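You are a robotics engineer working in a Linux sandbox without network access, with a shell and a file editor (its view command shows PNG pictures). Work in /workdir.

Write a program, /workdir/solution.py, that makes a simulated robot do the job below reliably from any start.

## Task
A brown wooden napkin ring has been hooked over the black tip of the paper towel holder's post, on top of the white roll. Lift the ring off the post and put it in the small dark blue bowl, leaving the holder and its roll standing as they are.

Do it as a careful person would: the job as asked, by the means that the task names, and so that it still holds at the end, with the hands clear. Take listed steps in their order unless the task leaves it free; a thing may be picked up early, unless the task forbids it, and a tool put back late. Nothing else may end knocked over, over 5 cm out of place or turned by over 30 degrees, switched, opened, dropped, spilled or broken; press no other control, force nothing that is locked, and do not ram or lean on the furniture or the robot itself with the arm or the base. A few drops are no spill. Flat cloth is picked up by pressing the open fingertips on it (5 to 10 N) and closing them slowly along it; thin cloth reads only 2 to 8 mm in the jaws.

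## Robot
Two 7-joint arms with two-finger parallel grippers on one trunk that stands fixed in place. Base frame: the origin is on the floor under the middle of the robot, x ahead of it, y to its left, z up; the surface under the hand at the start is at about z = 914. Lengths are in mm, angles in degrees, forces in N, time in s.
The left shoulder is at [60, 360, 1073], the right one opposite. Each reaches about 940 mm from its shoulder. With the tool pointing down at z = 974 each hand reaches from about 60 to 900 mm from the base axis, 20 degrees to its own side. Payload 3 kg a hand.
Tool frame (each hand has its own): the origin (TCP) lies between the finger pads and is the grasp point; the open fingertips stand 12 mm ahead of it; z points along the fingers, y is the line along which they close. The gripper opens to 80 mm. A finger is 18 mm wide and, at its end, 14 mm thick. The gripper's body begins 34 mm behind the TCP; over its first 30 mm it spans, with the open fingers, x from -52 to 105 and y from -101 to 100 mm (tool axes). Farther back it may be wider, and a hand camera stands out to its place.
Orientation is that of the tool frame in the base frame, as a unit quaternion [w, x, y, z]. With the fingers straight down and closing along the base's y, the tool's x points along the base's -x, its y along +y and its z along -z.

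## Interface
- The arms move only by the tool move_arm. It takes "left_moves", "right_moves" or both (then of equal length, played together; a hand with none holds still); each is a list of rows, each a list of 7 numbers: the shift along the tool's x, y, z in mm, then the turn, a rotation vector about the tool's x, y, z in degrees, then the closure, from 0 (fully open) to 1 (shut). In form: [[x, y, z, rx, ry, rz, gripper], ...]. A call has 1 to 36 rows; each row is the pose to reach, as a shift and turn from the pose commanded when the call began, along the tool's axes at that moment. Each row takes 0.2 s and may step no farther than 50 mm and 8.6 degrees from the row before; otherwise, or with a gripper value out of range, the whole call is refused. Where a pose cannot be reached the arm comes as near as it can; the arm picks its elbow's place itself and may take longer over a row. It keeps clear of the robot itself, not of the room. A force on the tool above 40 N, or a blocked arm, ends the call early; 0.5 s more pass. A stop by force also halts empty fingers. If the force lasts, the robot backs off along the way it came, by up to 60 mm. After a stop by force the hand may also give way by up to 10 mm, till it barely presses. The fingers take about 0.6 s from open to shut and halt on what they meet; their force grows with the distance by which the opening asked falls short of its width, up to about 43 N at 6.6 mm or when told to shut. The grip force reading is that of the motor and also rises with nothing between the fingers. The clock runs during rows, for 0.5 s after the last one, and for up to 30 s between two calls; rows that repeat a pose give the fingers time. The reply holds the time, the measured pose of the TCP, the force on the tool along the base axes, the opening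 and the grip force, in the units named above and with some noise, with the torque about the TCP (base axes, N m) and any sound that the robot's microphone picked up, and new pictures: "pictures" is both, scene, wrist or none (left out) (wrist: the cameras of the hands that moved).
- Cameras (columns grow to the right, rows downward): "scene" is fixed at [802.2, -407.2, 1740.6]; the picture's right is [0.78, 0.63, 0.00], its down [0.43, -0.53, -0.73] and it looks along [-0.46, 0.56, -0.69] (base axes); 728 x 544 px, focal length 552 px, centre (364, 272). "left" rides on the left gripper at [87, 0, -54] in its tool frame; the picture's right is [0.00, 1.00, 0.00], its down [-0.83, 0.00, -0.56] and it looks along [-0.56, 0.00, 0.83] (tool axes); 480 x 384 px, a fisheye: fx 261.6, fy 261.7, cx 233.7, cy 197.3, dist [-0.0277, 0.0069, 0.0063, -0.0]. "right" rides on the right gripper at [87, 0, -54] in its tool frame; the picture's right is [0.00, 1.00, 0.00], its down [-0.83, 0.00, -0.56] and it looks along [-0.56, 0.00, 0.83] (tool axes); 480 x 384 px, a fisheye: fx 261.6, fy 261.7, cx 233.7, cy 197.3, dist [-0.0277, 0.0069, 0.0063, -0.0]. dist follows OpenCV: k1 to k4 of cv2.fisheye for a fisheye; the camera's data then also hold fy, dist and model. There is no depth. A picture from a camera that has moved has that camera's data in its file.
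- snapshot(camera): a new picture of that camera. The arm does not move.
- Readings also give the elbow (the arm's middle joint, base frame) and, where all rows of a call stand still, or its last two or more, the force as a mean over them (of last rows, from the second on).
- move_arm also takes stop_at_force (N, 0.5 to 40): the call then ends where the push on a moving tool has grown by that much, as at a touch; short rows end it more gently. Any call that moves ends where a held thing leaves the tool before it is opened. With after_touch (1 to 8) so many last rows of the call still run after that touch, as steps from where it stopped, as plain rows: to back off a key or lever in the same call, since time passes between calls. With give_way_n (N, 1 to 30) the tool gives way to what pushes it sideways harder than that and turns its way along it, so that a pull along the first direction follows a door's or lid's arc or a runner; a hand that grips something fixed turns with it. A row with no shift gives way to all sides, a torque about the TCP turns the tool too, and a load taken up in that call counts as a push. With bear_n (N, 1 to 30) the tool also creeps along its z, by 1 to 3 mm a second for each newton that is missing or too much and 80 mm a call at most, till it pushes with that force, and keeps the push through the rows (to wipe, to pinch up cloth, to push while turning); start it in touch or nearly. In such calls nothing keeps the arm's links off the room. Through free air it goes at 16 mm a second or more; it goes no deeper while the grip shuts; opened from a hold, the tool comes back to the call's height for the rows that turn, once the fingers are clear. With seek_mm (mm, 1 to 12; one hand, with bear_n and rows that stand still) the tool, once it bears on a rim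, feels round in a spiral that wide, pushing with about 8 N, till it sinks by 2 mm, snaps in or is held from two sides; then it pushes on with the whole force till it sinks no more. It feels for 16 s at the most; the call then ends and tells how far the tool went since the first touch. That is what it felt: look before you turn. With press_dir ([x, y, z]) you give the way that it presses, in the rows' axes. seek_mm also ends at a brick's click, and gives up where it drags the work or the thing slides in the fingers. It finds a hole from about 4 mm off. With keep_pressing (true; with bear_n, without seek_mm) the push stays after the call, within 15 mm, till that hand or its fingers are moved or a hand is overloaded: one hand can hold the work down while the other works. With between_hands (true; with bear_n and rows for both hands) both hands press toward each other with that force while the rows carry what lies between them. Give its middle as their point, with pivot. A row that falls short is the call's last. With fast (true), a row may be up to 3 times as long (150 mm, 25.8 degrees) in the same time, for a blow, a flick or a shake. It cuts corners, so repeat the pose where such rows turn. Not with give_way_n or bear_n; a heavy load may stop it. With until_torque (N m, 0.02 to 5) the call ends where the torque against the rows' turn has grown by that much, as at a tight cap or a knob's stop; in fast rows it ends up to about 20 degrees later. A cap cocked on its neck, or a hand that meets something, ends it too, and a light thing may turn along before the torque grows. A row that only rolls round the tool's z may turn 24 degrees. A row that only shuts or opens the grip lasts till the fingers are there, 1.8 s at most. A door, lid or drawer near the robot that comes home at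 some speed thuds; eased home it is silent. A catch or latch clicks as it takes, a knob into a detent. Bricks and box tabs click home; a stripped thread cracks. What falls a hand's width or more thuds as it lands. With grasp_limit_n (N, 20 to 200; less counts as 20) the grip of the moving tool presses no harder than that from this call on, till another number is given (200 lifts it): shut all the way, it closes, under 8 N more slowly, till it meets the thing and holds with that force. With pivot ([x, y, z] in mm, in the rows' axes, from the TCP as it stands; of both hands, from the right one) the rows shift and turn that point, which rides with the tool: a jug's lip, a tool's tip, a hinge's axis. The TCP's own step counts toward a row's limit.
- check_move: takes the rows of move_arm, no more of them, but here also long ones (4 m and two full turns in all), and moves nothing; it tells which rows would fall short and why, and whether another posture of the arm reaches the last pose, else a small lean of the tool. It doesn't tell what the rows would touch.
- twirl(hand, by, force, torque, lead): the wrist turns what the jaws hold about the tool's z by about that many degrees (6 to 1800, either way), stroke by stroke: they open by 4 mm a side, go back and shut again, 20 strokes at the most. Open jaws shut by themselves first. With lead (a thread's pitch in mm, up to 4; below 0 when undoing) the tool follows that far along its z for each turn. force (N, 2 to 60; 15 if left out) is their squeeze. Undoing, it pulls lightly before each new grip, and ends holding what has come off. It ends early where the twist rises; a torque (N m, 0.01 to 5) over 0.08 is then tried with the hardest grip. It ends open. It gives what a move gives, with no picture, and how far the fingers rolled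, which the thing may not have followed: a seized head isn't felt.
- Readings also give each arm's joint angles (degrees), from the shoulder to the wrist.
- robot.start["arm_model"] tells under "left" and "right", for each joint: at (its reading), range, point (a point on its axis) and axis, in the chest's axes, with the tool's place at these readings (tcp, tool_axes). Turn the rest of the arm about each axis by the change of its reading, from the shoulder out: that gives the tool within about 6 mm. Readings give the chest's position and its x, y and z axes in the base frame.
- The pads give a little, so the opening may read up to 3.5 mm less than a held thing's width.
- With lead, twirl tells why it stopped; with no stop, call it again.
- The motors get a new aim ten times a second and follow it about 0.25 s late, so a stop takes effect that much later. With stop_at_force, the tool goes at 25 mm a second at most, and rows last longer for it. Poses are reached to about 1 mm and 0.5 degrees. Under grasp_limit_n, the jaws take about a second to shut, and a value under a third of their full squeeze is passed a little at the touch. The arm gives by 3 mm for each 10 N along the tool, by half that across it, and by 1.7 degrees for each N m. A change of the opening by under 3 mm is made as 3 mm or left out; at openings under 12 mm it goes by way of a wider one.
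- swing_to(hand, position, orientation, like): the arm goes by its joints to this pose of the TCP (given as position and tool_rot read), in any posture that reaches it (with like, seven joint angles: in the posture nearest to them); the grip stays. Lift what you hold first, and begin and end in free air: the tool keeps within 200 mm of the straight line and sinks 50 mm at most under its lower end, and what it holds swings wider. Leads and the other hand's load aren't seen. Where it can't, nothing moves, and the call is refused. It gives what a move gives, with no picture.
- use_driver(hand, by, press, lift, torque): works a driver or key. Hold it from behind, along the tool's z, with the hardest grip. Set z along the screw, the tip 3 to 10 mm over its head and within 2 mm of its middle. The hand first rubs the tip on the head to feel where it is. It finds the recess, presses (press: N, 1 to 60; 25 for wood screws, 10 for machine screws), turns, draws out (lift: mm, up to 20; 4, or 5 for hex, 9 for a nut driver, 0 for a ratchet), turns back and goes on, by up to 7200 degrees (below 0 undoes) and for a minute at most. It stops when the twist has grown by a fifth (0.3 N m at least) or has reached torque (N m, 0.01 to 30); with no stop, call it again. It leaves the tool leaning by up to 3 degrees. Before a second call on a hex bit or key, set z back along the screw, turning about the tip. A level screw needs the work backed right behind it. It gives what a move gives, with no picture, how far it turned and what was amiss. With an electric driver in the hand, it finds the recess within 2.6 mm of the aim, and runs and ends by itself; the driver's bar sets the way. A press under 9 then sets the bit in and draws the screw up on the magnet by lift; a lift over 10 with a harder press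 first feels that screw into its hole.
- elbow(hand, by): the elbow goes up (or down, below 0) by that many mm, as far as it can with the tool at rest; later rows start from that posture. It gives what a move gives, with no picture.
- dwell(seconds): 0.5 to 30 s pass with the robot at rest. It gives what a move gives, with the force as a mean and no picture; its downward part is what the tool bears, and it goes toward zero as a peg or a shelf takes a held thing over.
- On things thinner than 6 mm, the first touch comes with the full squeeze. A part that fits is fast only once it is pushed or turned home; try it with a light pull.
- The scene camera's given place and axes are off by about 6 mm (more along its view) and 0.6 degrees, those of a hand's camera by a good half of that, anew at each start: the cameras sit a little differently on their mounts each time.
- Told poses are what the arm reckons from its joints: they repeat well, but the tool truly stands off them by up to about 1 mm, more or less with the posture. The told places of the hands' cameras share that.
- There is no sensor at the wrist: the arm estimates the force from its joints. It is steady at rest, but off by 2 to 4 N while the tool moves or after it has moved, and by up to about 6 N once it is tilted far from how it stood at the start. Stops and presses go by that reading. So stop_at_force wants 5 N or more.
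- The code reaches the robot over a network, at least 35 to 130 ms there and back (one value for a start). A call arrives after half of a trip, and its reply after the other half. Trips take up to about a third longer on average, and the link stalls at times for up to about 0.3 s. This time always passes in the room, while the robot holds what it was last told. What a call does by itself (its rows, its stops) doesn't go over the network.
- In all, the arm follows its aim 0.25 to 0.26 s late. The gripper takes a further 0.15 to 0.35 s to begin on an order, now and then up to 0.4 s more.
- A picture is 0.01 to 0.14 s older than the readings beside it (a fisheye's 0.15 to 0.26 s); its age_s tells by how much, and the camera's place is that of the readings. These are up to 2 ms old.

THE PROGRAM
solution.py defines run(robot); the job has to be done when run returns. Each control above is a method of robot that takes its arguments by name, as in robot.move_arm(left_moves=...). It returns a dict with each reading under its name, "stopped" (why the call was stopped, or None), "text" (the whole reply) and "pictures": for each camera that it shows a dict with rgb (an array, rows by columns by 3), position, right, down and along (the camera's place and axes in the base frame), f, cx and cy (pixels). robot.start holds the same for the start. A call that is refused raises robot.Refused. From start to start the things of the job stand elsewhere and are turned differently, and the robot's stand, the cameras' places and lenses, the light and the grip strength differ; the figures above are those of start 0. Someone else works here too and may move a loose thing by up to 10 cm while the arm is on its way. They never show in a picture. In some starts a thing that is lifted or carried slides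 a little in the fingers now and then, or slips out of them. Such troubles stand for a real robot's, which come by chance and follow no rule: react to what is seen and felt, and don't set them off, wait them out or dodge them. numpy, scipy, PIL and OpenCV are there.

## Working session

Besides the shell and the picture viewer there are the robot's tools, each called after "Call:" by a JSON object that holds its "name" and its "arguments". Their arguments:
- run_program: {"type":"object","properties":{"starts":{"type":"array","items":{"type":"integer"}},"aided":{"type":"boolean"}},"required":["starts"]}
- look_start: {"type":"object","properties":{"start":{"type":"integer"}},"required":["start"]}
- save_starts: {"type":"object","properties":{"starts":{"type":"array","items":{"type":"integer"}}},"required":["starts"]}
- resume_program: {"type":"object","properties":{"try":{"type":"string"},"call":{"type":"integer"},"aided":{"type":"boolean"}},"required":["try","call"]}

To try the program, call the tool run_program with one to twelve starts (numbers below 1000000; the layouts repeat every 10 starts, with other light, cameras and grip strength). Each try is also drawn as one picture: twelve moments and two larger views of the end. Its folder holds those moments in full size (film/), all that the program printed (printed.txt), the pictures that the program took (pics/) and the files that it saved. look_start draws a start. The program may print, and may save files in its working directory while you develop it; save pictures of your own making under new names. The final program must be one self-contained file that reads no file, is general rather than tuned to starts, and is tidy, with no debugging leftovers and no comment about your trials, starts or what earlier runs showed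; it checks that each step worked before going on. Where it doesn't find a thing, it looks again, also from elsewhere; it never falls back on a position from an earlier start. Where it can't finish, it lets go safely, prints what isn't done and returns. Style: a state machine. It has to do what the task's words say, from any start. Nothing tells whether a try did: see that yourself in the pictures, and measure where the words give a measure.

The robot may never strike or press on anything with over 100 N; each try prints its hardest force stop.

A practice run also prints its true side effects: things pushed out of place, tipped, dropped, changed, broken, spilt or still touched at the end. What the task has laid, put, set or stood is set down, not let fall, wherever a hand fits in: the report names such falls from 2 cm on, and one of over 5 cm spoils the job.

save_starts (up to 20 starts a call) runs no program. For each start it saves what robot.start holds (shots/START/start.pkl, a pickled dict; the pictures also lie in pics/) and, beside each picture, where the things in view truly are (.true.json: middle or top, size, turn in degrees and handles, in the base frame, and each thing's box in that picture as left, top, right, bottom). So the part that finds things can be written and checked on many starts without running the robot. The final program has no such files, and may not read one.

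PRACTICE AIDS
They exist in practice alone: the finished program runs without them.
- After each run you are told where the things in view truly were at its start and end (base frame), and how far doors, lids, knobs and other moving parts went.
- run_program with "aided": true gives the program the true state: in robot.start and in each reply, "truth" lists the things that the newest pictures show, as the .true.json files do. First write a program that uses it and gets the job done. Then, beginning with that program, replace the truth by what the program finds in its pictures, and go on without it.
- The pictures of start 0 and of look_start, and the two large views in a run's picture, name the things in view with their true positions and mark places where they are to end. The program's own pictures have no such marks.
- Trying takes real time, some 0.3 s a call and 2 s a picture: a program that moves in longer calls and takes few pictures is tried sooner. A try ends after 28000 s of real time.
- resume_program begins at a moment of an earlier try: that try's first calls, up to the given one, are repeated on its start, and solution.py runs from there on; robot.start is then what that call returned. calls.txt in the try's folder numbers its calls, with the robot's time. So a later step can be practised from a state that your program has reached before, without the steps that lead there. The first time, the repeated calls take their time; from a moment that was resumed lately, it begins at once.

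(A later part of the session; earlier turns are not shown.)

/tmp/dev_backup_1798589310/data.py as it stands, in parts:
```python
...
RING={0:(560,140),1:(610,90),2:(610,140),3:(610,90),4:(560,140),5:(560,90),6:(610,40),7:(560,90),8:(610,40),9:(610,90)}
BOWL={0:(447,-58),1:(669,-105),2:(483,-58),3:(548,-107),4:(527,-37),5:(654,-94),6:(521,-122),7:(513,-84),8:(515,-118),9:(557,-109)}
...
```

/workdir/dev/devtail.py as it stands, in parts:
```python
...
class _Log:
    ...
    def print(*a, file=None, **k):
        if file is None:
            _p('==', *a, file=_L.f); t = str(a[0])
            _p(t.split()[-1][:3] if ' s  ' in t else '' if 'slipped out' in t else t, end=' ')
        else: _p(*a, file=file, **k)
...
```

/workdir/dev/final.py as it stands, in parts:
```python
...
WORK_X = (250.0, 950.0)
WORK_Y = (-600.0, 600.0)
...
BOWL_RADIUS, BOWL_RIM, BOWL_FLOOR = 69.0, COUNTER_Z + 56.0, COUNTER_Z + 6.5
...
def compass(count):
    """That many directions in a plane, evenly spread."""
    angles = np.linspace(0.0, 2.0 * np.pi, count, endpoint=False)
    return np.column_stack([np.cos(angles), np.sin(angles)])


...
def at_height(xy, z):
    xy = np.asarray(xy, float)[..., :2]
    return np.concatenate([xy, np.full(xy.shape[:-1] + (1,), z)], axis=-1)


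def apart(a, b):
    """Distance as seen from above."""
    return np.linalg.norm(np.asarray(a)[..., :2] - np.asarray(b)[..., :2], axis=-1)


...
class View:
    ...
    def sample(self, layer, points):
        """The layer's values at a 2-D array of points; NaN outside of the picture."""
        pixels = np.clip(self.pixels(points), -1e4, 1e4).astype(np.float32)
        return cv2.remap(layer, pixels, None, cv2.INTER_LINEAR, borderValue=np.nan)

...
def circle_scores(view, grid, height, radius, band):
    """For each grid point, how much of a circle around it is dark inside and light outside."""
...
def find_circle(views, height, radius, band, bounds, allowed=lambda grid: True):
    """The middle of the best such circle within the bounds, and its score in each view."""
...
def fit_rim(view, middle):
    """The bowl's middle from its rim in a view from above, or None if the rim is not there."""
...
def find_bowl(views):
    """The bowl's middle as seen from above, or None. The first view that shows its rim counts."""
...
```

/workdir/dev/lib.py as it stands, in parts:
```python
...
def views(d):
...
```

Call:
{"name": "run_program", "arguments": {"starts": [10,11,12,13,14,15,16,17,18,19], "aided": true}}

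```text
start 10: the program ran to its end; ended at 37 s after 38 calls; force stops 0; side effects: none; picture: runs/011_start10/film.png
truly, at the start (base frame, mm): napkin ring middle [560.0, 140.0, 1209.0], turned -90.0 degrees; dark blue bowl middle [447.0, -58.0, 942.0], turned -53.0 degrees; paper towel roll middle [560.0, 140.0, 1059.0], turned -90.0 degrees; pink straw cup lid middle [668.0, -90.0, 1135.0], turned -90.0 degrees
truly, at the end (base frame, mm): napkin ring middle [443.0, -64.0, 933.0], turned -85.0 degrees; dark blue bowl middle [447.0, -58.0, 942.0], turned -53.0 degrees; pink straw cup lid middle [668.0, -90.0, 1135.0], turned -90.0 degrees; paper towel roll middle [560.0, 140.0, 1059.0], turned -90.0 degrees; pink straw cup middle [668.0, -90.0, 1009.0], turned -90.0 degrees; paper towel holder middle [560.0, 140.0, 1064.0], turned -90.0 degrees
[ring [ 34. -23.]] sur cho app wit sur cho app enc clo lif car low tou rel wit sur fin Done: the ring lies in the bowl.

start 11: the program ran to its end; ended at 42 s after 32 calls; force stops 0; side effects: none; picture: runs/011_start11/film.png
truly, at the start (base frame, mm): napkin ring middle [610.0, 90.0, 1209.0], turned -90.0 degrees; dark blue bowl middle [669.0, -105.0, 942.0], turned -24.0 degrees; paper towel roll middle [610.0, 90.0, 1059.0], turned -90.0 degrees; paper towel holder middle [610.0, 90.0, 1064.0], turned -90.0 degrees
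truly, at the end (base frame, mm): napkin ring middle [661.0, -107.0, 933.0], turned -107.0 degrees; dark blue bowl middle [669.0, -105.0, 942.0], turned -24.0 degrees; pink straw cup lid middle [868.0, -140.0, 1135.0], turned -90.0 degrees; paper towel roll middle [610.0, 90.0, 1059.0], turned -90.0 degrees; pink straw cup middle [868.0, -140.0, 1009.0], turned -90.0 degrees; bottle of dish soap cap middle [990.0, -120.0, 1149.0], turned -90.0 degrees; paper towel holder middle [610.0, 90.0, 1064.0], turned -90.0 degrees; bottle of dish soap middle [990.0, -120.0, 1028.0], turned -90.0 degrees; steel mixing bowl middle [695.0, -397.0, 976.0], turned -90.0 degrees
truly, parts that move: kitchen sink tap spout turns from 0 (shut) to 60 (open) degrees: 0 at the start, 0 to 0 on the way, 0 at the end; kitchen sink hot tap turns from 0 (shut) to 85 (open) degrees: 0 at the start, 0 to 0 on the way, 0 at the end; cutlery top drawer slides from 0 (shut) to 380 (open) mm: 0 at the start, 0 to 0 on the way, 0 at the end
[bowl1 [83. 16.]] sur cho app enc clo lif car low tou rel wit sur fin Done: the ring lies in the bowl.

start 12: the program ran to its end; ended at 39 s after 39 calls; force stops 0; side effects: none; picture: runs/011_start12/film.png
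truly, at the start (base frame, mm): napkin ring middle [610.0, 140.0, 1209.0], turned -90.0 degrees; dark blue bowl middle [483.0, -58.0, 942.0], turned 91.0 degrees; paper towel roll middle [610.0, 140.0, 1059.0], turned -90.0 degrees
truly, at the end (base frame, mm): napkin ring middle [475.0, -59.0, 933.0], turned -103.0 degrees; dark blue bowl middle [483.0, -58.0, 942.0], turned 91.0 degrees; pink straw cup lid middle [735.0, -90.0, 1135.0], turned -90.0 degrees; paper towel roll middle [610.0, 140.0, 1059.0], turned -90.0 degrees; pink straw cup middle [735.0, -90.0, 1009.0], turned -90.0 degrees; paper towel holder middle [610.0, 140.0, 1064.0], turned -90.0 degrees
[ring [  1. -48.]] sur cho app wit sur cho app enc clo lif car low tou rel wit sur fin Done: the ring lies in the bowl.

start 13: the program ran to its end; ended at 30 s after 18 calls; force stops 0; side effects: none; picture: runs/011_start13/film.png
truly, at the start (base frame, mm): napkin ring middle [610.0, 90.0, 1209.0], turned -90.0 degrees; dark blue bowl middle [548.0, -107.0, 942.0], turned 53.0 degrees; paper towel roll middle [610.0, 90.0, 1059.0], turned -90.0 degrees; pink straw cup lid middle [738.0, -140.0, 1135.0], turned -90.0 degrees
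truly, at the end (base frame, mm): napkin ring middle [610.0, 90.0, 1209.0], turned -91.0 degrees; dark blue bowl middle [548.0, -107.0, 942.0], turned 53.0 degrees; paper towel roll middle [610.0, 90.0, 1059.0], turned -90.0 degrees; pink straw cup lid middle [738.0, -140.0, 1135.0], turned -90.0 degrees; paper towel holder middle [610.0, 90.0, 1064.0], turned -90.0 degrees; pink straw cup middle [738.0, -140.0, 1009.0], turned -90.0 degrees; black mug middle [779.0, 241.0, 970.0], turned -93.0 degrees; black soup bowl middle [920.0, 260.0, 1045.0], turned -90.0 degrees
[bowl2 [-25. -61.]] sur cho app enc clo lif car giv Not done: the hand does not fit into the bowl where it stands.

start 14: the program ran to its end; ended at 39 s after 32 calls; force stops 0; side effects: none; picture: runs/011_start14/film.png
truly, at the start (base frame, mm): napkin ring middle [560.0, 140.0, 1209.0], turned -90.0 degrees; dark blue bowl middle [527.0, -37.0, 942.0], turned 60.0 degrees; paper towel roll middle [560.0, 140.0, 1059.0], turned -90.0 degrees
truly, at the end (base frame, mm): napkin ring middle [524.0, -40.0, 933.0], turned -100.0 degrees; dark blue bowl middle [527.0, -37.0, 942.0], turned 60.0 degrees; pink straw cup lid middle [704.0, -90.0, 1135.0], turned -90.0 degrees; paper towel roll middle [560.0, 140.0, 1059.0], turned -90.0 degrees; pink straw cup middle [704.0, -90.0, 1009.0], turned -90.0 degrees; paper towel holder middle [560.0, 140.0, 1064.0], turned -90.0 degrees; bottle of dish soap cap middle [940.0, -70.0, 1149.0], turned -90.0 degrees
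truly, parts that move: cutlery top drawer slides from 0 (shut) to 380 (open) mm: 0 at the start, 0 to 0 on the way, 0 at the end
[bowl1 [ 89. -26.]] sur cho app enc clo lif car low tou rel wit sur fin Done: the ring lies in the bowl.

start 15: the program ran to its end; ended at 46 s after 41 calls; force stops 0; side effects: none; picture: runs/011_start15/film.png
truly, at the start (base frame, mm): napkin ring middle [560.0, 90.0, 1209.0], turned -90.0 degrees; dark blue bowl middle [654.0, -94.0, 942.0], turned 94.0 degrees
truly, at the end (base frame, mm): napkin ring middle [651.0, -95.0, 933.0], turned -117.0 degrees; dark blue bowl middle [654.0, -94.0, 942.0], turned 94.0 degrees; pink straw cup lid middle [789.0, -140.0, 1135.0], turned -90.0 degrees; paper towel roll middle [560.0, 90.0, 1059.0], turned -90.0 degrees; pink straw cup middle [789.0, -140.0, 1009.0], turned -90.0 degrees; bottle of dish soap cap middle [940.0, -120.0, 1149.0], turned -90.0 degrees; bottle of dish soap middle [940.0, -120.0, 1028.0], turned -90.0 degrees; paper towel holder middle [560.0, 90.0, 1064.0], turned -90.0 degrees; steel mixing bowl middle [645.0, -397.0, 976.0], turned -90.0 degrees
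truly, parts that move: kitchen sink hot tap turns from 0 (shut) to 85 (open) degrees: 0 at the start, 0 to 0 on the way, 0 at the end; cutlery top drawer slides from 0 (shut) to 380 (open) mm: 0 at the start, 0 to 0 on the way, 0 at the end
[bowl2 [-88. -36.]] sur cho app enc clo lif car low car low tou rel wit sur fin Done: the ring lies in the bowl.

start 16: the program ran to its end; ended at 47 s after 41 calls; force stops 0; side effects: none; picture: runs/011_start16/film.png
truly, at the start (base frame, mm): napkin ring middle [610.0, 40.0, 1209.0], turned -90.0 degrees; dark blue bowl middle [521.0, -122.0, 942.0], turned -101.0 degrees; paper towel roll middle [610.0, 40.0, 1059.0], turned -90.0 degrees
truly, at the end (base frame, mm): napkin ring middle [515.0, -124.0, 933.0], turned -98.0 degrees; dark blue bowl middle [521.0, -122.0, 942.0], turned -101.0 degrees; paper towel roll middle [610.0, 40.0, 1059.0], turned -90.0 degrees; pink straw cup lid middle [808.0, -190.0, 1135.0], turned -90.0 degrees; paper towel holder middle [610.0, 40.0, 1064.0], turned -90.0 degrees; pink straw cup middle [808.0, -190.0, 1009.0], turned -90.0 degrees
truly, parts that move: cutlery top drawer slides from 0 (shut) to 380 (open) mm: 0 at the start, 0 to 0 on the way, 0 at the end
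[bowl2 [15. 90.]] sur cho app enc clo lif car low car low tou rel wit sur fin Done: the ring lies in the bowl.

start 17: the program ran to its end; ended at 37 s after 32 calls; force stops 0; side effects: none; picture: runs/011_start17/film.png
truly, at the start (base frame, mm): napkin ring middle [560.0, 90.0, 1209.0], turned -90.0 degrees; dark blue bowl middle [513.0, -84.0, 942.0], turned -51.0 degrees; paper towel roll middle [560.0, 90.0, 1059.0], turned -90.0 degrees
truly, at the end (base frame, mm): napkin ring middle [511.0, -86.0, 933.0], turned -100.0 degrees; dark blue bowl middle [513.0, -84.0, 942.0], turned -51.0 degrees; pink straw cup lid middle [734.0, -140.0, 1135.0], turned -90.0 degrees; paper towel roll middle [560.0, 90.0, 1059.0], turned -90.0 degrees; pink straw cup middle [734.0, -140.0, 1009.0], turned -90.0 degrees; paper towel holder middle [560.0, 90.0, 1064.0], turned -90.0 degrees
truly, parts that move: cutlery top drawer slides from 0 (shut) to 380 (open) mm: 0 at the start, 0 to 0 on the way, 0 at the end
[ring [-13.  15.]] sur cho app enc clo lif car low tou rel wit sur fin Done: the ring lies in the bowl.

start 18: the program ran to its end; ended at 36 s after 32 calls; force stops 0; side effects: none; picture: runs/011_start18/film.png
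truly, at the start (base frame, mm): napkin ring middle [610.0, 40.0, 1209.0], turned -90.0 degrees; dark blue bowl middle [515.0, -118.0, 942.0], turned -90.0 degrees; pink straw cup lid middle [680.0, -148.0, 1135.0], turned -90.0 degrees; paper towel roll middle [610.0, 40.0, 1059.0], turned -90.0 degrees; pink straw cup middle [680.0, -148.0, 1009.0], turned -90.0 degrees
truly, at the end (base frame, mm): napkin ring middle [510.0, -121.0, 933.0], turned -98.0 degrees; dark blue bowl middle [515.0, -118.0, 942.0], turned -90.0 degrees; pink straw cup lid middle [680.0, -148.0, 1135.0], turned -90.0 degrees; paper towel roll middle [610.0, 40.0, 1059.0], turned -90.0 degrees; pink straw cup middle [680.0, -148.0, 1009.0], turned -90.0 degrees; paper towel holder middle [610.0, 40.0, 1064.0], turned -90.0 degrees
truly, parts that move: cutlery top drawer slides from 0 (shut) to 380 (open) mm: 0 at the start, 0 to 0 on the way, 0 at the end
[ring [-23.  -3.]] sur cho app enc clo lif car low tou rel wit sur fin Done: the ring lies in the bowl.

start 19: the program ran to its end; ended at 36 s after 32 calls; force stops 0; side effects: none; picture: runs/011_start19/film.png
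truly, at the start (base frame, mm): napkin ring middle [610.0, 90.0, 1209.0], turned -90.0 degrees; dark blue bowl middle [557.0, -109.0, 942.0], turned -178.0 degrees; paper towel roll middle [610.0, 90.0, 1059.0], turned -90.0 degrees
truly, at the end (base frame, mm): napkin ring middle [552.0, -114.0, 933.0], turned -101.0 degrees; dark blue bowl middle [557.0, -109.0, 942.0], turned -178.0 degrees; paper towel roll middle [610.0, 90.0, 1059.0], turned -90.0 degrees; pink straw cup lid middle [806.0, -140.0, 1135.0], turned -90.0 degrees; pink straw cup middle [806.0, -140.0, 1009.0], turned -90.0 degrees; paper towel holder middle [610.0, 90.0, 1064.0], turned -90.0 degrees
[bowl1 [-55.  24.]] sur cho app enc clo lif car low tou rel wit sur fin Done: the ring lies in the bowl.
```

```bash
cd /workdir; cat runs/011_start13/trace.txt; cat runs/011_start13/printed.txt
```

```text
== [bowl2 [-25. -61.]]
      camera_error [ 2.6  6.  -0.4]
      camera_error [-1.1 -1.9  2.6]
==   0.0 s  survey
      find_ring (array([ 619. ,   95.8, 1202.6]), 0)
      fit_rim [ 545.5 -108.8]
      find_bowl [ 545.5 -108.8]
      find_cup [ 740.5 -144.5]
      note_ring [ 619.    95.8 1209.5] [  0.   0. 100.]
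==   0.0 s  choose
      plan_grasp ('plan', array([ 619. ,   95.8, 1212. ]), array([154.7,   0. , 180. ]), 'up', array([ 0., -0., -1.]), 80, np.float64(0.0), 1211)
      plan_release ('plan', array([ 545.5, -108.8,  943.3]), array([136.,   0., 180.]), 'up', array([ 0., -0., -1.]), 56, np.float64(11.8), 943)
      plan_grasp ('plan', array([ 619. ,   95.8, 1213.9]), array([-140.8,   15. , -180. ]), 'up', array([ 0.2,  0.2, -1. ]), 80, np.float64(6.6), 1214)
      plan_release ('plan', array([ 546.5, -108.3,  943.5]), array([-152.6,    0. ,  180. ]), 'up', array([ 0.,  0., -1.]), 56, np.float64(0.9), 944)
1 move_arm ('left', 9, None) 3.5 [249.6, 235.9, 1469.6] [1.9, 1.2, -0.5] 79.9 None
==   3.5 s  approach
2 move_arm ('right', 13, None) 6.6 [618.9, 96.1, 1314.5] [0.0, -0.8, 0.6] 79.9 None
3 snapshot right None None None None None
      camera_error [-0.7 -2.6  2.2]
4 snapshot left None None None None None
      camera_error [1.9 5.6 0. ]
5 snapshot scene None None None None None
      fit_rim [759.2 224.8]
      find_bowl [759.2 224.8]
      find_cup [ 748.7 -152.3]
      note_ring [ 610.9   89.  1209.5] [  0.   0. 100.]
      plan_grasp ('plan', array([ 610.9,   89. , 1213.7]), array([-140.8,   12.5, -180. ]), 'up', array([ 0.2,  0.1, -1. ]), 80, np.float64(5.0), 1213)
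6 move_arm ('right', 2, None) 8.2 [610.5, 88.5, 1263.6] [-0.7, 1.1, 1.5] 79.9 None
7 snapshot right None None None None None
      camera_error [-0.8 -2.6  3. ]
      note_ring [ 611.9   90.3 1209.5] [  0.   0. 100.]
      plan_grasp ('plan', array([ 611.9,   90.3, 1213.7]), array([-140.8,   12.5, -180. ]), 'up', array([ 0.2,  0.1, -1. ]), 80, np.float64(5.0), 1213)
==   8.2 s  enclose
8 move_arm ('right', 1, None) 9.3 [611.8, 91.1, 1259.0] [0.2, 1.1, 1.4] 79.9 None
9 move_arm ('right', 10, 6.0) 11.8 [612.2, 90.5, 1213.0] [-1.5, 1.2, 1.1] 79.9 None
10 snapshot right None None None None None
==  11.8 s  close
11 move_arm ('right', 2, None) 14.0 [612.1, 90.7, 1213.2] [-1.5, 1.3, 1.2] 47.5 None
==  14.0 s  lift
12 move_arm ('right', 12, 6.0) 17.0 [611.7, 89.9, 1268.2] [-0.3, 1.2, 0.0] 47.5 None
==  17.0 s  carry
      plan_release None
==  17.0 s  give_up
13 move_arm ('right', 1, None) 18.0 [612.8, 90.5, 1268.3] [0.4, 0.7, 0.1] 47.5 None
14 move_arm ('right', 34, 6.0) 25.4 [612.0, 90.4, 1218.0] [-0.3, 1.6, 0.0] 47.5 None
15 move_arm ('right', 4, 6.0) 26.8 [611.8, 91.1, 1213.2] [-0.4, 1.1, 0.2] 47.5 None
16 move_arm ('right', 2, None) 28.2 [611.8, 91.1, 1213.2] [-0.3, 1.2, 0.3] 79.6 None
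17 move_arm ('right', 2, None) 29.2 [611.7, 90.5, 1267.3] [-0.3, 0.4, -0.4] 79.6 None
18 move_arm ('right', 1, None) 29.9 [611.4, 90.9, 1288.6] [-0.3, 0.0, 0.3] 79.6 None
== Not done: the hand does not fit into the bowl where it stands.
[bowl2 [-25. -61.]] sur cho app enc clo lif car giv Not done: the hand does not fit into the bowl where it stands. 
```

View /workdir/runs/011_start13/film.png

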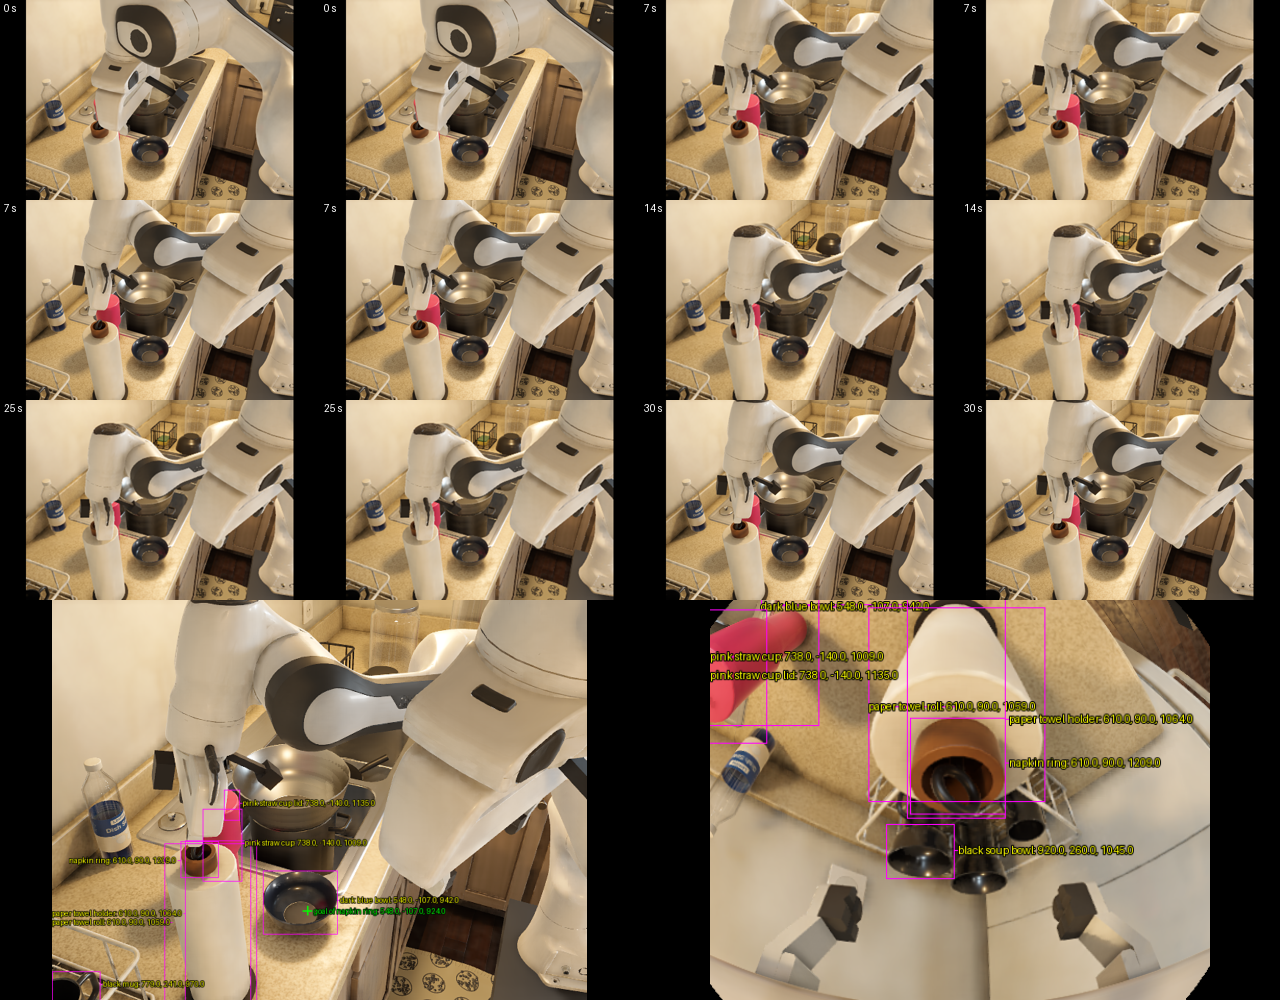

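```bash
cd /workdir; cat dev/lib.py; cat dev/pics.py; cat dev/data.py | head -30; python3 dev/pics.py 3 011_start13:3,4,5
```

```text
import sys, time, pickle, glob, re, os; sys.path.insert(0,'dev')
exec(open('dev/final.py').read())
np.set_printoptions(precision=1,suppress=True,linewidth=220)
def views(d):
    L=pickle.load(open(f'runs/{d}/log.pkl','rb')); st=dict(L[0][2]); out={}; errs={'left':[],'right':[]}
    for i,(n,kw,r) in enumerate(L):
        st={**st,**r}
        for cam,p in (r.get('pictures') or {}).items():
            if cam=='scene': v=View(p)
            else:
                T=Rotation.from_quat(np.roll(st[cam+'_tool_rot'],-1))
                if st[cam+'_width']>79 and len(errs[cam])<3:
                    e=camera_error(View(p),np.array(st[cam+'_position']),T)
                    if e is not None: errs[cam].append(e)
                v=View(p,T.apply(np.median(errs[cam],axis=0)) if errs[cam] else 0.)
            v.cam=cam; v.st=st
            out[i if i else cam]=v
    return out
import sys, pickle, cv2, numpy as np
sys.path.insert(0,'dev'); from mont import mont
ims=[]
for a in sys.argv[2:]:
    d,idx=a.split(':'); L=pickle.load(open(f'runs/{d}/log.pkl','rb'))
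    for i in idx.split(','):
        for cam,p in L[int(i)][2]['pictures'].items():
            im=cv2.resize(np.ascontiguousarray(p['rgb'][...,::-1]),(480,384),interpolation=cv2.INTER_AREA); cv2.putText(im,f'{d[9:]}:{i} {cam}',(5,18),0,0.55,(0,255,0),2); ims.append(im)
mont(ims,'dev/a.png',int(sys.argv[1]))
import glob, pickle, re, numpy as np
RING={0:(560,140),1:(610,90),2:(610,140),3:(610,90),4:(560,140),5:(560,90),6:(610,40),7:(560,90),8:(610,40),9:(610,90)}
BOWL={0:(447,-58),1:(669,-105),2:(483,-58),3:(548,-107),4:(527,-37),5:(654,-94),6:(521,-122),7:(513,-84),8:(515,-118),9:(557,-109)}
def runs(pats=('runs/004_*','runs/005_*')):
    for d in sorted(sum((glob.glob(p) for p in pats),[])):
        s=int(re.search(r'start(\d+)',d).group(1)); L=pickle.load(open(d+'/log.pkl','rb'))
        st=dict(L[0][2]); phase='post'; items=[]
        for name,kw,r in L:
            st={**st,**r}
            if name=='move_arm' and 'right_moves' in kw:
                if kw['right_moves'][-1][6]==1.0: phase='held'
                elif phase=='held': phase='bowl'
            for cam,pic in (r.get('pictures') or {}).items(): items.append((phase,cam,pic,st))
        yield d,s,items
```

View /workdir/dev/a.png

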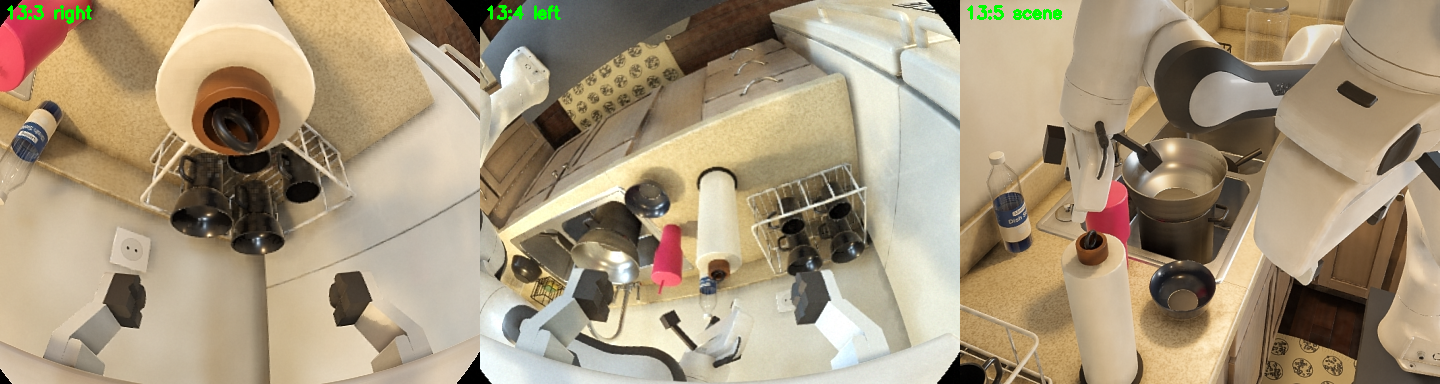

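```bash
cd /workdir; cat > dev/t20.py <<'E'
exec(open('dev/lib.py').read())
V=views('011_start13')
vs=[V[3],V[4],V[5]]
for name,p in (('true',(548,-107)),('false',(759,225))):
    b=[(v-25,v+25) for v in p]
    m,s=find_circle(vs,BOWL_RIM,BOWL_RADIUS,7.0,b)
    print(name,m,s*100,[fit_rim(v,m) for v in vs])
print(find_circle(vs,BOWL_RIM,BOWL_RADIUS,7.0,(WORK_X,WORK_Y)))
vs=[V['left'],V['right'],V['scene']]
m,s=find_circle(vs,BOWL_RIM,BOWL_RADIUS,7.0,(WORK_X,WORK_Y));print(m,s*100)
# rectified pictures
import itertools
ims=[]
for v in (V[3],V[4],V[5]):
    g=np.stack(np.meshgrid(np.arange(950,250,-1.5),np.arange(450,-300,-1.5),indexing='ij'),-1)
    l=v.sample(v.light,at_height(g,BOWL_RIM)); im=np.clip(np.nan_to_num(np.exp(l))*200,0,255).astype(np.uint8)
    im=cv2.cvtColor(im,cv2.COLOR_GRAY2BGR)
    for p,c in (((548,-107),(0,255,0)),((759,225),(0,0,255))):
        cv2.circle(im,(int((450-p[1])/1.5),int((950-p[0])/1.5)),int(69/1.5),c,1)
    ims.append(im)
cv2.imwrite('dev/a.png',np.hstack(ims))
E
python3 dev/t20.py
```

```text
true [552.  -95.5] [ 0.  26.1 60.5] [None, None, array([558.9, -95.4])]
false [753.  221.5] [68.2 15.7  6.6] [array([759.8, 224.7]), None, None]
(array([751.5, 224. ]), array([0.7, 0.2, 0.1], dtype=float32))
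[ 544. -111.] [81.7 92.9 21.5]
```

View /workdir/dev/a.png

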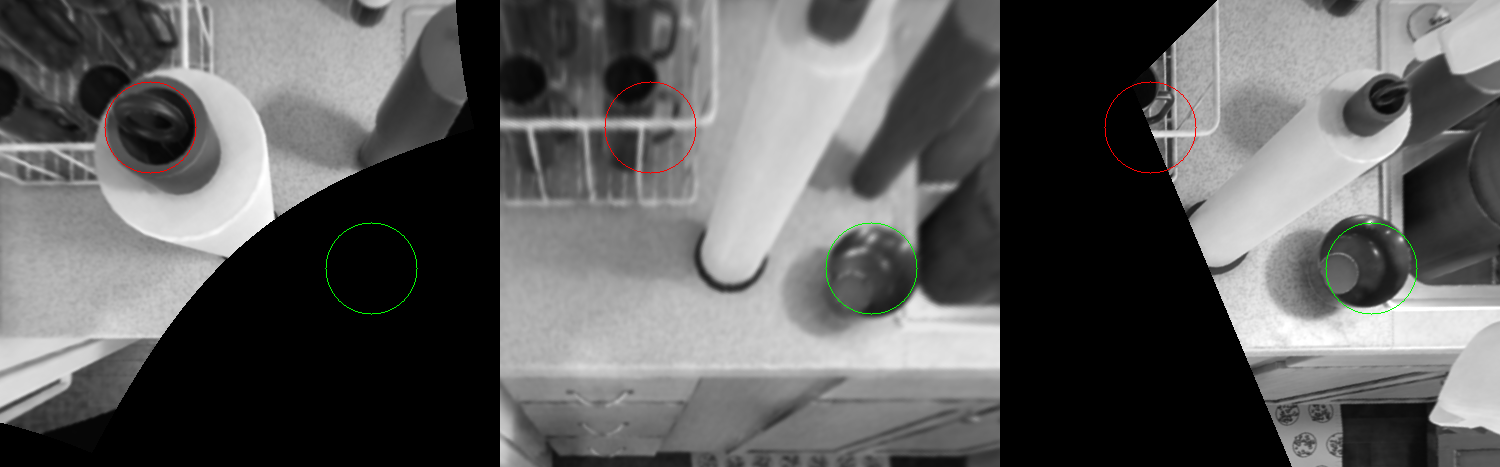

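```bash
cd /workdir; ls runs | sed 's/_start.*//' | sort | uniq -c; ls shots | wc -l; nproc; cat > dev/sets.py <<'E'
exec(open('dev/lib.py').read())
from data import RING,BOWL
def sets(d):
    V=views(d); out=[('0',[V['left'],V['right'],V['scene']])]
    for i in sorted(k for k in V if isinstance(k,int)):
        if V[i].cam=='scene' and i-1 in V and i-2 in V: out.append((str(i),[V[i-2],V[i-1],V[i]]))
    return out
ALL=[os.path.basename(os.path.dirname(p)) for p in sorted(glob.glob('runs/*/log.pkl')) if int(os.path.basename(os.path.dirname(p))[:3])>=4]
def lay(d): return int(re.search(r'start(\d+)',d).group(1))%10
E
cat > dev/t21.py <<'E'
exec(open('dev/sets.py').read())
from multiprocessing import Pool
def maps(vs):
    rim=BOWL_RADIUS+7
    grid=np.stack(np.meshgrid(*(np.arange(l-rim,h+rim,2.5) for l,h in (WORK_X,WORK_Y)),indexing='ij'),-1)
    sc=np.array([circle_scores(v,grid,BOWL_RIM,BOWL_RADIUS,7.0) for v in vs])
    bl=np.array([cv2.dilate(s.astype(np.float32),np.ones((3,3),np.uint8)) for s in sc])
    return grid,bl,np.sum(np.maximum(bl,0)**2+0.1*sc,axis=0)
def one(d):
    out=[]
    for k,vs in sets(d):
        grid,bl,tot=maps(vs); dist=apart(grid,BOWL[lay(d)])
        t=np.unravel_index(np.argmax(tot*(dist<22)),tot.shape); f=np.unravel_index(np.argmax(tot*(dist>60)),tot.shape)
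        b=find_bowl(vs)
        out.append((d,k,tot[t],tot[f],bl[:,t[0],t[1]],bl[:,f[0],f[1]],grid[f],None if b is None else round(float(apart(b,BOWL[lay(d)])),1)))
    return out
if __name__=='__main__':
    R=sum(Pool(4).map(one,ALL),[])
    print(len(R),'none',sum(r[-1] is None for r in R),'wrong',sum(r[-1] is not None and r[-1]>25 for r in R))
    for r in sorted(R,key=lambda r:r[2]/r[3])[:22]: print(r[0],r[1],'%.2f %.2f'%(r[2],r[3]),r[4]*100,r[5]*100,r[6],r[7])
    print('worst false',sorted((round(float(r[5].max()),2) for r in R))[-15:])
    print('errs',np.percentile([r[-1] for r in R if r[-1] is not None],[50,90,99,100]))
    print([(r[0],r[1]) for r in R if r[-1] is None])
E
time OMP_NUM_THREADS=1 python3 dev/t21.py
```

```text
      1 002
     12 003
      3 004
     12 005
     10 006
      6 007
      2 008
     10 009
     12 010
     10 011
20
2
362 none 1 wrong 2
010_start39 19 0.53 0.67 [ 0.  55.4 37.4] [75.9 11.7  0. ] [816.5 261.5] 454.0
011_start13 5 0.49 0.58 [ 0.  24.8 60.3] [68.4 15.9  7.9] [751.5 224. ] 393.3
009_start102 26 0.94 0.86 [ 0.  76.2 50.1] [68.3 20.2 46.5] [776.5 321.5] 6.4
006_start102 5 0.92 0.75 [ 0.  72.9 53. ] [61.8 18.5 46.4] [779. 319.] 6.0
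007_start102 5 0.94 0.76 [ 0.  74.4 52.9] [62.6 20.8 46.4] [776.5 319. ] 6.5
009_start102 5 0.99 0.78 [ 0.  77.8 53. ] [63.5 17.4 46.4] [776.5 321.5] 6.2
005_start29 14 0.48 0.37 [ 0.  47.4 42.2] [54.  12.6  0. ] [759.  221.5] None
010_start39 5 0.50 0.38 [ 0.  55.6 34.4] [37.2 40.3  6. ] [811.5 239. ] 3.1
005_start31 5 0.67 0.48 [43.1 59.9 10.1] [53.7 21.  23.8] [761.5 234. ] 0.8
006_start102 25 0.92 0.63 [ 0.  72.8 53. ] [68.9 18.6 14.3] [694.  331.5] 6.3
011_start16 5 0.80 0.52 [ 0.  49.9 68.2] [31.5 14.2 55.9] [784.  236.5] 15.7
007_start102 25 0.96 0.61 [ 0.  77.1 50.1] [68.2 19.4 11.7] [701.5 326.5] 6.7
007_start102 37 0.95 0.59 [ 0.  77.2 49.6] [48.5 33.9 35.8] [806.5 489. ] 6.6
010_start38 5 0.68 0.39 [ 0.  77.6  9.8] [44.1 35.1  0. ] [799. 389.] 5.7
005_start26 5 0.69 0.39 [ 0.  12.7 77. ] [55.6 -0.8 13.7] [749. 149.] 20.5
005_start30 5 1.11 0.63 [ 0.  72.5 68.8] [65.6 22.4 23. ] [706.5 299. ] 7.3
010_start35 5 1.07 0.60 [40.9 18.3 87.7] [ 4.9  0.  72.4] [894. 569.] 19.2
010_start44 5 0.84 0.46 [ 0.  67.4 51.6] [52.6 31.8  8.1] [734. 314.] 5.7
006_start108 5 0.78 0.43 [ 0.  72.6 38.4] [61.   3.2  0. ] [754. 159.] 5.6
005_start28 5 0.99 0.55 [ 0.  68.7 64.1] [25.2 31.2 53. ] [889. 239.] 3.7
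011_start12 13 0.88 0.48 [ 0.  73.6 49.8] [56.  25.4 13.1] [799. 309.] 8.0
009_start111 5 1.46 0.78 [42.1 54.2 90. ] [33.2 32.  66.9] [901.5 394. ] 15.4
worst false [0.76, 0.76, 0.76, 0.76, 0.76, 0.76, 0.77, 0.77, 0.77, 0.77, 0.78, 0.78, 0.81, 0.81, 0.81]
errs [  2.8   7.3  18.2 454. ]
[('005_start29', '14')]
real	0m54.677s
user	1m45.025s
sys	0m2.851s
```

```bash
cd /workdir; cat > dev/t22.py <<'E'
exec(open('dev/t21.py').read().split("def one")[0])
def col(v,p):
    pts=at_height(p+compass(40)[:,None]*np.array([35,45,55,62.])[:,None],BOWL_RIM)
    l,r,y=(v.sample(a,pts) for a in (v.light,v.red,v.yellow))
    return [np.nanmedian(a) for a in (l,r,y)]
def one(d):
    out=[]
    for k,vs in sets(d):
        grid,bl,tot=maps(vs); dist=apart(grid,BOWL[lay(d)])
        for i,v in enumerate(vs):
            for kind,m in (('T',dist<22),('F',dist>60)):
                t=np.unravel_index(np.argmax(bl[i]*m),tot.shape)
                if bl[i][t]>0.35: out.append((kind,v.cam,d,k,bl[i][t],*col(v,grid[t]),*grid[t]))
    return out
if __name__=='__main__':
    R=sum(Pool(2).map(one,ALL),[]); pickle.dump(R,open('dev/col.pkl','wb'))
    im=np.full((700,1400,3),255,np.uint8)
    for r in R:
        c=(0,160,0) if r[0]=='T' else (0,0,255)
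        off=700*(r[1]=='scene')
        cv2.circle(im,(off+int(350+r[6]*300),int(350-r[7]*300)),2+int(r[4]>0.5),c,1)
    for off in (0,700):
        for g in np.arange(-1,1.1,0.25):
            cv2.line(im,(off+int(350+g*300),0),(off+int(350+g*300),700),(200,200,200) if abs(g)>.01 else (0,0,0)); cv2.line(im,(off,int(350+g*300)),(off+700,int(350+g*300)),(200,200,200) if abs(g)>.01 else (0,0,0))
    cv2.imwrite('dev/a.png',im)
E
time OMP_NUM_THREADS=1 python3 dev/t22.py 2>&1 | grep -v Warn | tail
```

```text
real	0m37.825s
user	1m7.636s
sys	0m3.875s
```

View /workdir/dev/a.png

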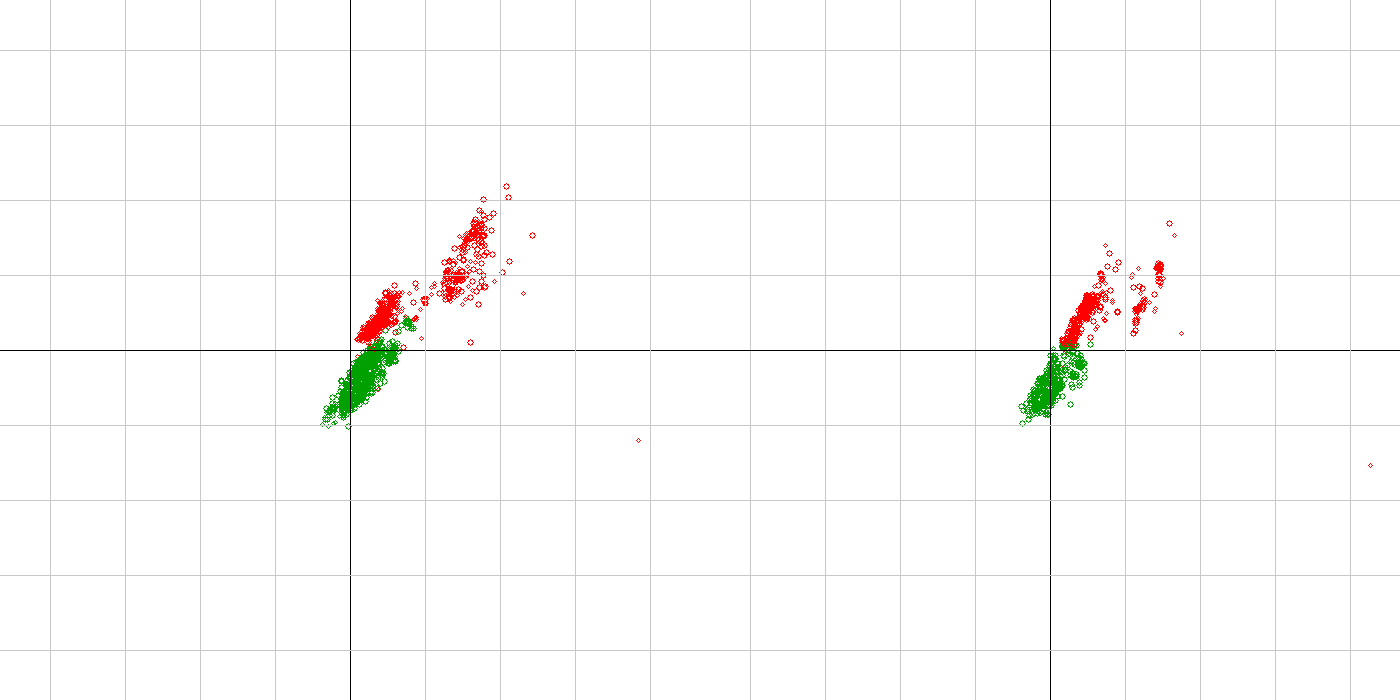

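```bash
cd /workdir; cat > dev/t23.py <<'E'
exec(open('dev/t21.py').read().split("def one")[0])
def col(v,p):
    pts=at_height(p+compass(40)[:,None]*np.array([35,45,55,62.])[:,None],BOWL_RIM)
    l,r,y=(v.sample(a,pts) for a in (v.light,v.red,v.yellow))
    return [np.nanmedian(y),np.nanpercentile(y,25),np.nanmedian(y-0.5*r),np.nanpercentile(y-0.5*r,25)]
def one(d):
    out=[]
    for k,vs in sets(d):
        grid,bl,tot=maps(vs)
        for n in range(5):
            t=np.unravel_index(np.argmax(tot),tot.shape); m=grid[t]; T=tot[t]
            tot[apart(grid,m)<BOWL_RADIUS]=-1
            for i,v in enumerate(vs):
                if bl[i][t]>0.4:
                    f=fit_rim(v,m)
                    if f is not None: out.append((apart(f,BOWL[lay(d)])<30,d,k,n,v.cam,bl[i][t],T,f,col(v,f)))
    return out
if __name__=='__main__':
    R=sum(Pool(2).map(one,ALL),[]); pickle.dump(R,open('dev/col.pkl','wb'))
    T=np.array([r[-1] for r in R if r[0]]); F=np.array([r[-1] for r in R if not r[0]])
    np.set_printoptions(precision=2)
    print(len(T),len(F)); print(np.percentile(T,[0,50,90,99,100],axis=0)); print(np.percentile(F,[0,1,10,50,100],axis=0))
    for r in sorted((r for r in R if not r[0]),key=lambda r:r[-1][1])[:12]: print(r[1:5],np.array(r[5:7]),r[7],np.array(r[8]))
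    for r in sorted((r for r in R if r[0]),key=lambda r:-r[-1][1])[:8]: print(r[1:5],np.array(r[5:7]),r[7],np.array(r[8]))
E
time OMP_NUM_THREADS=1 python3 dev/t23.py 2>&1 | grep -v Warn | tail -40
```

```text
919 127
[[-0.26 -0.34 -0.23 -0.28]
 [-0.11 -0.2  -0.13 -0.19]
 [-0.01 -0.1  -0.06 -0.13]
 [ 0.08 -0.   -0.01 -0.1 ]
 [ 0.09  0.01  0.02 -0.06]]
[[-0.01 -0.06 -0.03 -0.14]
 [ 0.01 -0.05 -0.03 -0.09]
 [ 0.03 -0.03 -0.01 -0.07]
 [ 0.05 -0.01  0.01 -0.04]
 [ 0.34  0.21  0.16  0.09]]
('010_start37', '0', 2, 'scene') [0.65 0.51] [907.14 550.15] [-0.01 -0.06 -0.03 -0.09]
('011_start14', '0', 4, 'scene') [0.55 0.37] [925.51 606.83] [ 0.01 -0.05 -0.03 -0.09]
('010_start45', '17', 2, 'scene') [0.78 0.72] [890.1 582.1] [ 0.03 -0.05 -0.   -0.09]
('006_start107', '0', 2, 'scene') [0.77 0.69] [891.53 553.27] [ 0.02 -0.04 -0.02 -0.07]
('010_start45', '31', 2, 'scene') [0.79 0.73] [890.2  582.14] [ 0.04 -0.04  0.01 -0.08]
('005_start28', '5', 2, 'right') [0.64 0.52] [754.74 167.74] [ 0.21 -0.04  0.03 -0.14]
('010_start45', '0', 2, 'scene') [0.76 0.64] [889.8  580.27] [ 0.02 -0.04 -0.01 -0.06]
('011_start11', '17', 1, 'scene') [0.7  0.59] [919.47 587.92] [ 0.06 -0.04  0.01 -0.07]
('010_start35', '32', 1, 'scene') [0.76 0.66] [890.52 563.56] [ 0.04 -0.03  0.01 -0.05]
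('009_start116', '0', 4, 'scene') [0.48 0.38] [924.68 339.64] [ 0.02 -0.03  0.   -0.06]
('009_start115', '0', 2, 'scene') [0.7  0.55] [921.66 601.03] [ 0.03 -0.03 -0.01 -0.06]
('006_start105', '21', 2, 'scene') [0.67 0.55] [891.42 611.15] [ 0.03 -0.03  0.01 -0.05]
('007_start108', '62', 0, 'left') [0.81 2.19] [ 507.85 -120.31] [ 0.09  0.01 -0.02 -0.1 ]
('007_start108', '104', 0, 'left') [0.81 2.18] [ 507.79 -120.33] [ 0.09  0.   -0.03 -0.1 ]
('007_start108', '125', 0, 'left') [0.81 2.14] [ 507.89 -120.29] [ 0.09  0.   -0.03 -0.1 ]
('007_start108', '66', 0, 'left') [0.8  2.14] [ 507.66 -120.18] [ 0.08  0.   -0.02 -0.1 ]
('007_start108', '154', 0, 'left') [0.81 2.16] [ 507.82 -120.34] [ 0.09  0.   -0.02 -0.1 ]
('007_start108', '108', 0, 'left') [0.81 2.19] [ 507.82 -120.32] [ 0.09 -0.   -0.03 -0.1 ]
('007_start108', '45', 0, 'left') [0.8  2.17] [ 507.71 -120.41] [ 0.08 -0.   -0.03 -0.1 ]
('007_start108', '75', 0, 'left') [0.8  2.14] [ 507.78 -120.34] [ 0.08 -0.   -0.03 -0.1 ]
real	0m45.745s
user	1m22.779s
sys	0m1.938s
```

```bash
cd /workdir; python3 - <<'E'
s=open('dev/t23.py').read()
s=s.replace("return [np.nanmedian(y),np.nanpercentile(y,25),np.nanmedian(y-0.5*r),np.nanpercentile(y-0.5*r,25)]",
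"ok=np.isfinite(y); return [np.mean(((y-k*r<t)&(r<0.25))[ok]) for k,t in ((0.5,-0.08),(0.5,-0.1),(0.5,-0.12),(0.8,-0.12),(0.8,-0.15),(0.3,-0.08),(1,-0.15))]")
s=s.replace("[0,50,90,99,100]","[0,1,5,10,50]").replace("[0,1,10,50,100]","[50,90,99,100]").replace("key=lambda r:r[-1][1])[:12]","key=lambda r:-r[-1][1])[:6]").replace("key=lambda r:-r[-1][1])[:8]","key=lambda r:r[-1][1])[:8]")
open('dev/t23.py','w').write(s)
E
time OMP_NUM_THREADS=1 python3 dev/t23.py 2>&1 | grep -v Warn | tail -40
```

```text
919 127
[[0.17 0.14 0.11 0.12 0.03 0.14 0.01]
 [0.22 0.17 0.12 0.16 0.07 0.17 0.04]
 [0.31 0.24 0.2  0.23 0.11 0.26 0.09]
 [0.39 0.33 0.26 0.28 0.16 0.35 0.15]
 [0.65 0.58 0.5  0.52 0.39 0.62 0.38]]
[[0.12 0.09 0.06 0.07 0.03 0.1  0.04]
 [0.2  0.16 0.11 0.14 0.07 0.17 0.09]
 [0.29 0.21 0.15 0.2  0.12 0.24 0.14]
 [0.29 0.23 0.17 0.21 0.12 0.25 0.15]]
('010_start45', '17', 2, 'scene') [0.78 0.72] [890.1 582.1] [0.28 0.23 0.17 0.21 0.12 0.24 0.12]
('011_start14', '0', 4, 'scene') [0.55 0.37] [925.51 606.83] [0.29 0.22 0.12 0.21 0.08 0.25 0.12]
('010_start37', '0', 2, 'scene') [0.65 0.51] [907.14 550.15] [0.29 0.19 0.14 0.16 0.12 0.24 0.14]
('010_start45', '0', 2, 'scene') [0.76 0.64] [889.8  580.27] [0.21 0.18 0.15 0.14 0.09 0.2  0.04]
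('009_start111', '0', 1, 'scene') [0.81 0.74] [903.98 560.14] [0.23 0.17 0.12 0.16 0.05 0.18 0.06]
('006_start107', '0', 1, 'scene') [0.68 0.87] [890.43 379.23] [0.24 0.17 0.1  0.2  0.1  0.18 0.15]
('005_start33', '31', 0, 'scene') [0.58 2.01] [ 542.34 -102.07] [0.17 0.14 0.11 0.16 0.12 0.14 0.16]
('007_start108', '104', 0, 'left') [0.81 2.18] [ 507.79 -120.33] [0.21 0.14 0.11 0.16 0.09 0.17 0.13]
('007_start108', '21', 0, 'left') [0.83 2.23] [ 509.63 -120.32] [0.2  0.16 0.11 0.19 0.09 0.16 0.16]
('007_start108', '83', 0, 'left') [0.82 2.17] [ 507.76 -120.25] [0.23 0.16 0.11 0.17 0.11 0.17 0.15]
('007_start108', '108', 0, 'left') [0.81 2.19] [ 507.82 -120.32] [0.21 0.16 0.11 0.14 0.11 0.16 0.12]
('007_start108', '62', 0, 'left') [0.81 2.19] [ 507.85 -120.31] [0.19 0.17 0.12 0.16 0.1  0.17 0.12]
('007_start108', '171', 0, 'left') [0.81 2.15] [ 507.81 -120.36] [0.22 0.17 0.12 0.17 0.11 0.17 0.14]
('007_start108', '17', 0, 'left') [0.83 2.26] [ 509.61 -120.37] [0.24 0.17 0.12 0.17 0.11 0.18 0.17]
real	0m45.478s
user	1m22.390s
sys	0m1.406s
```

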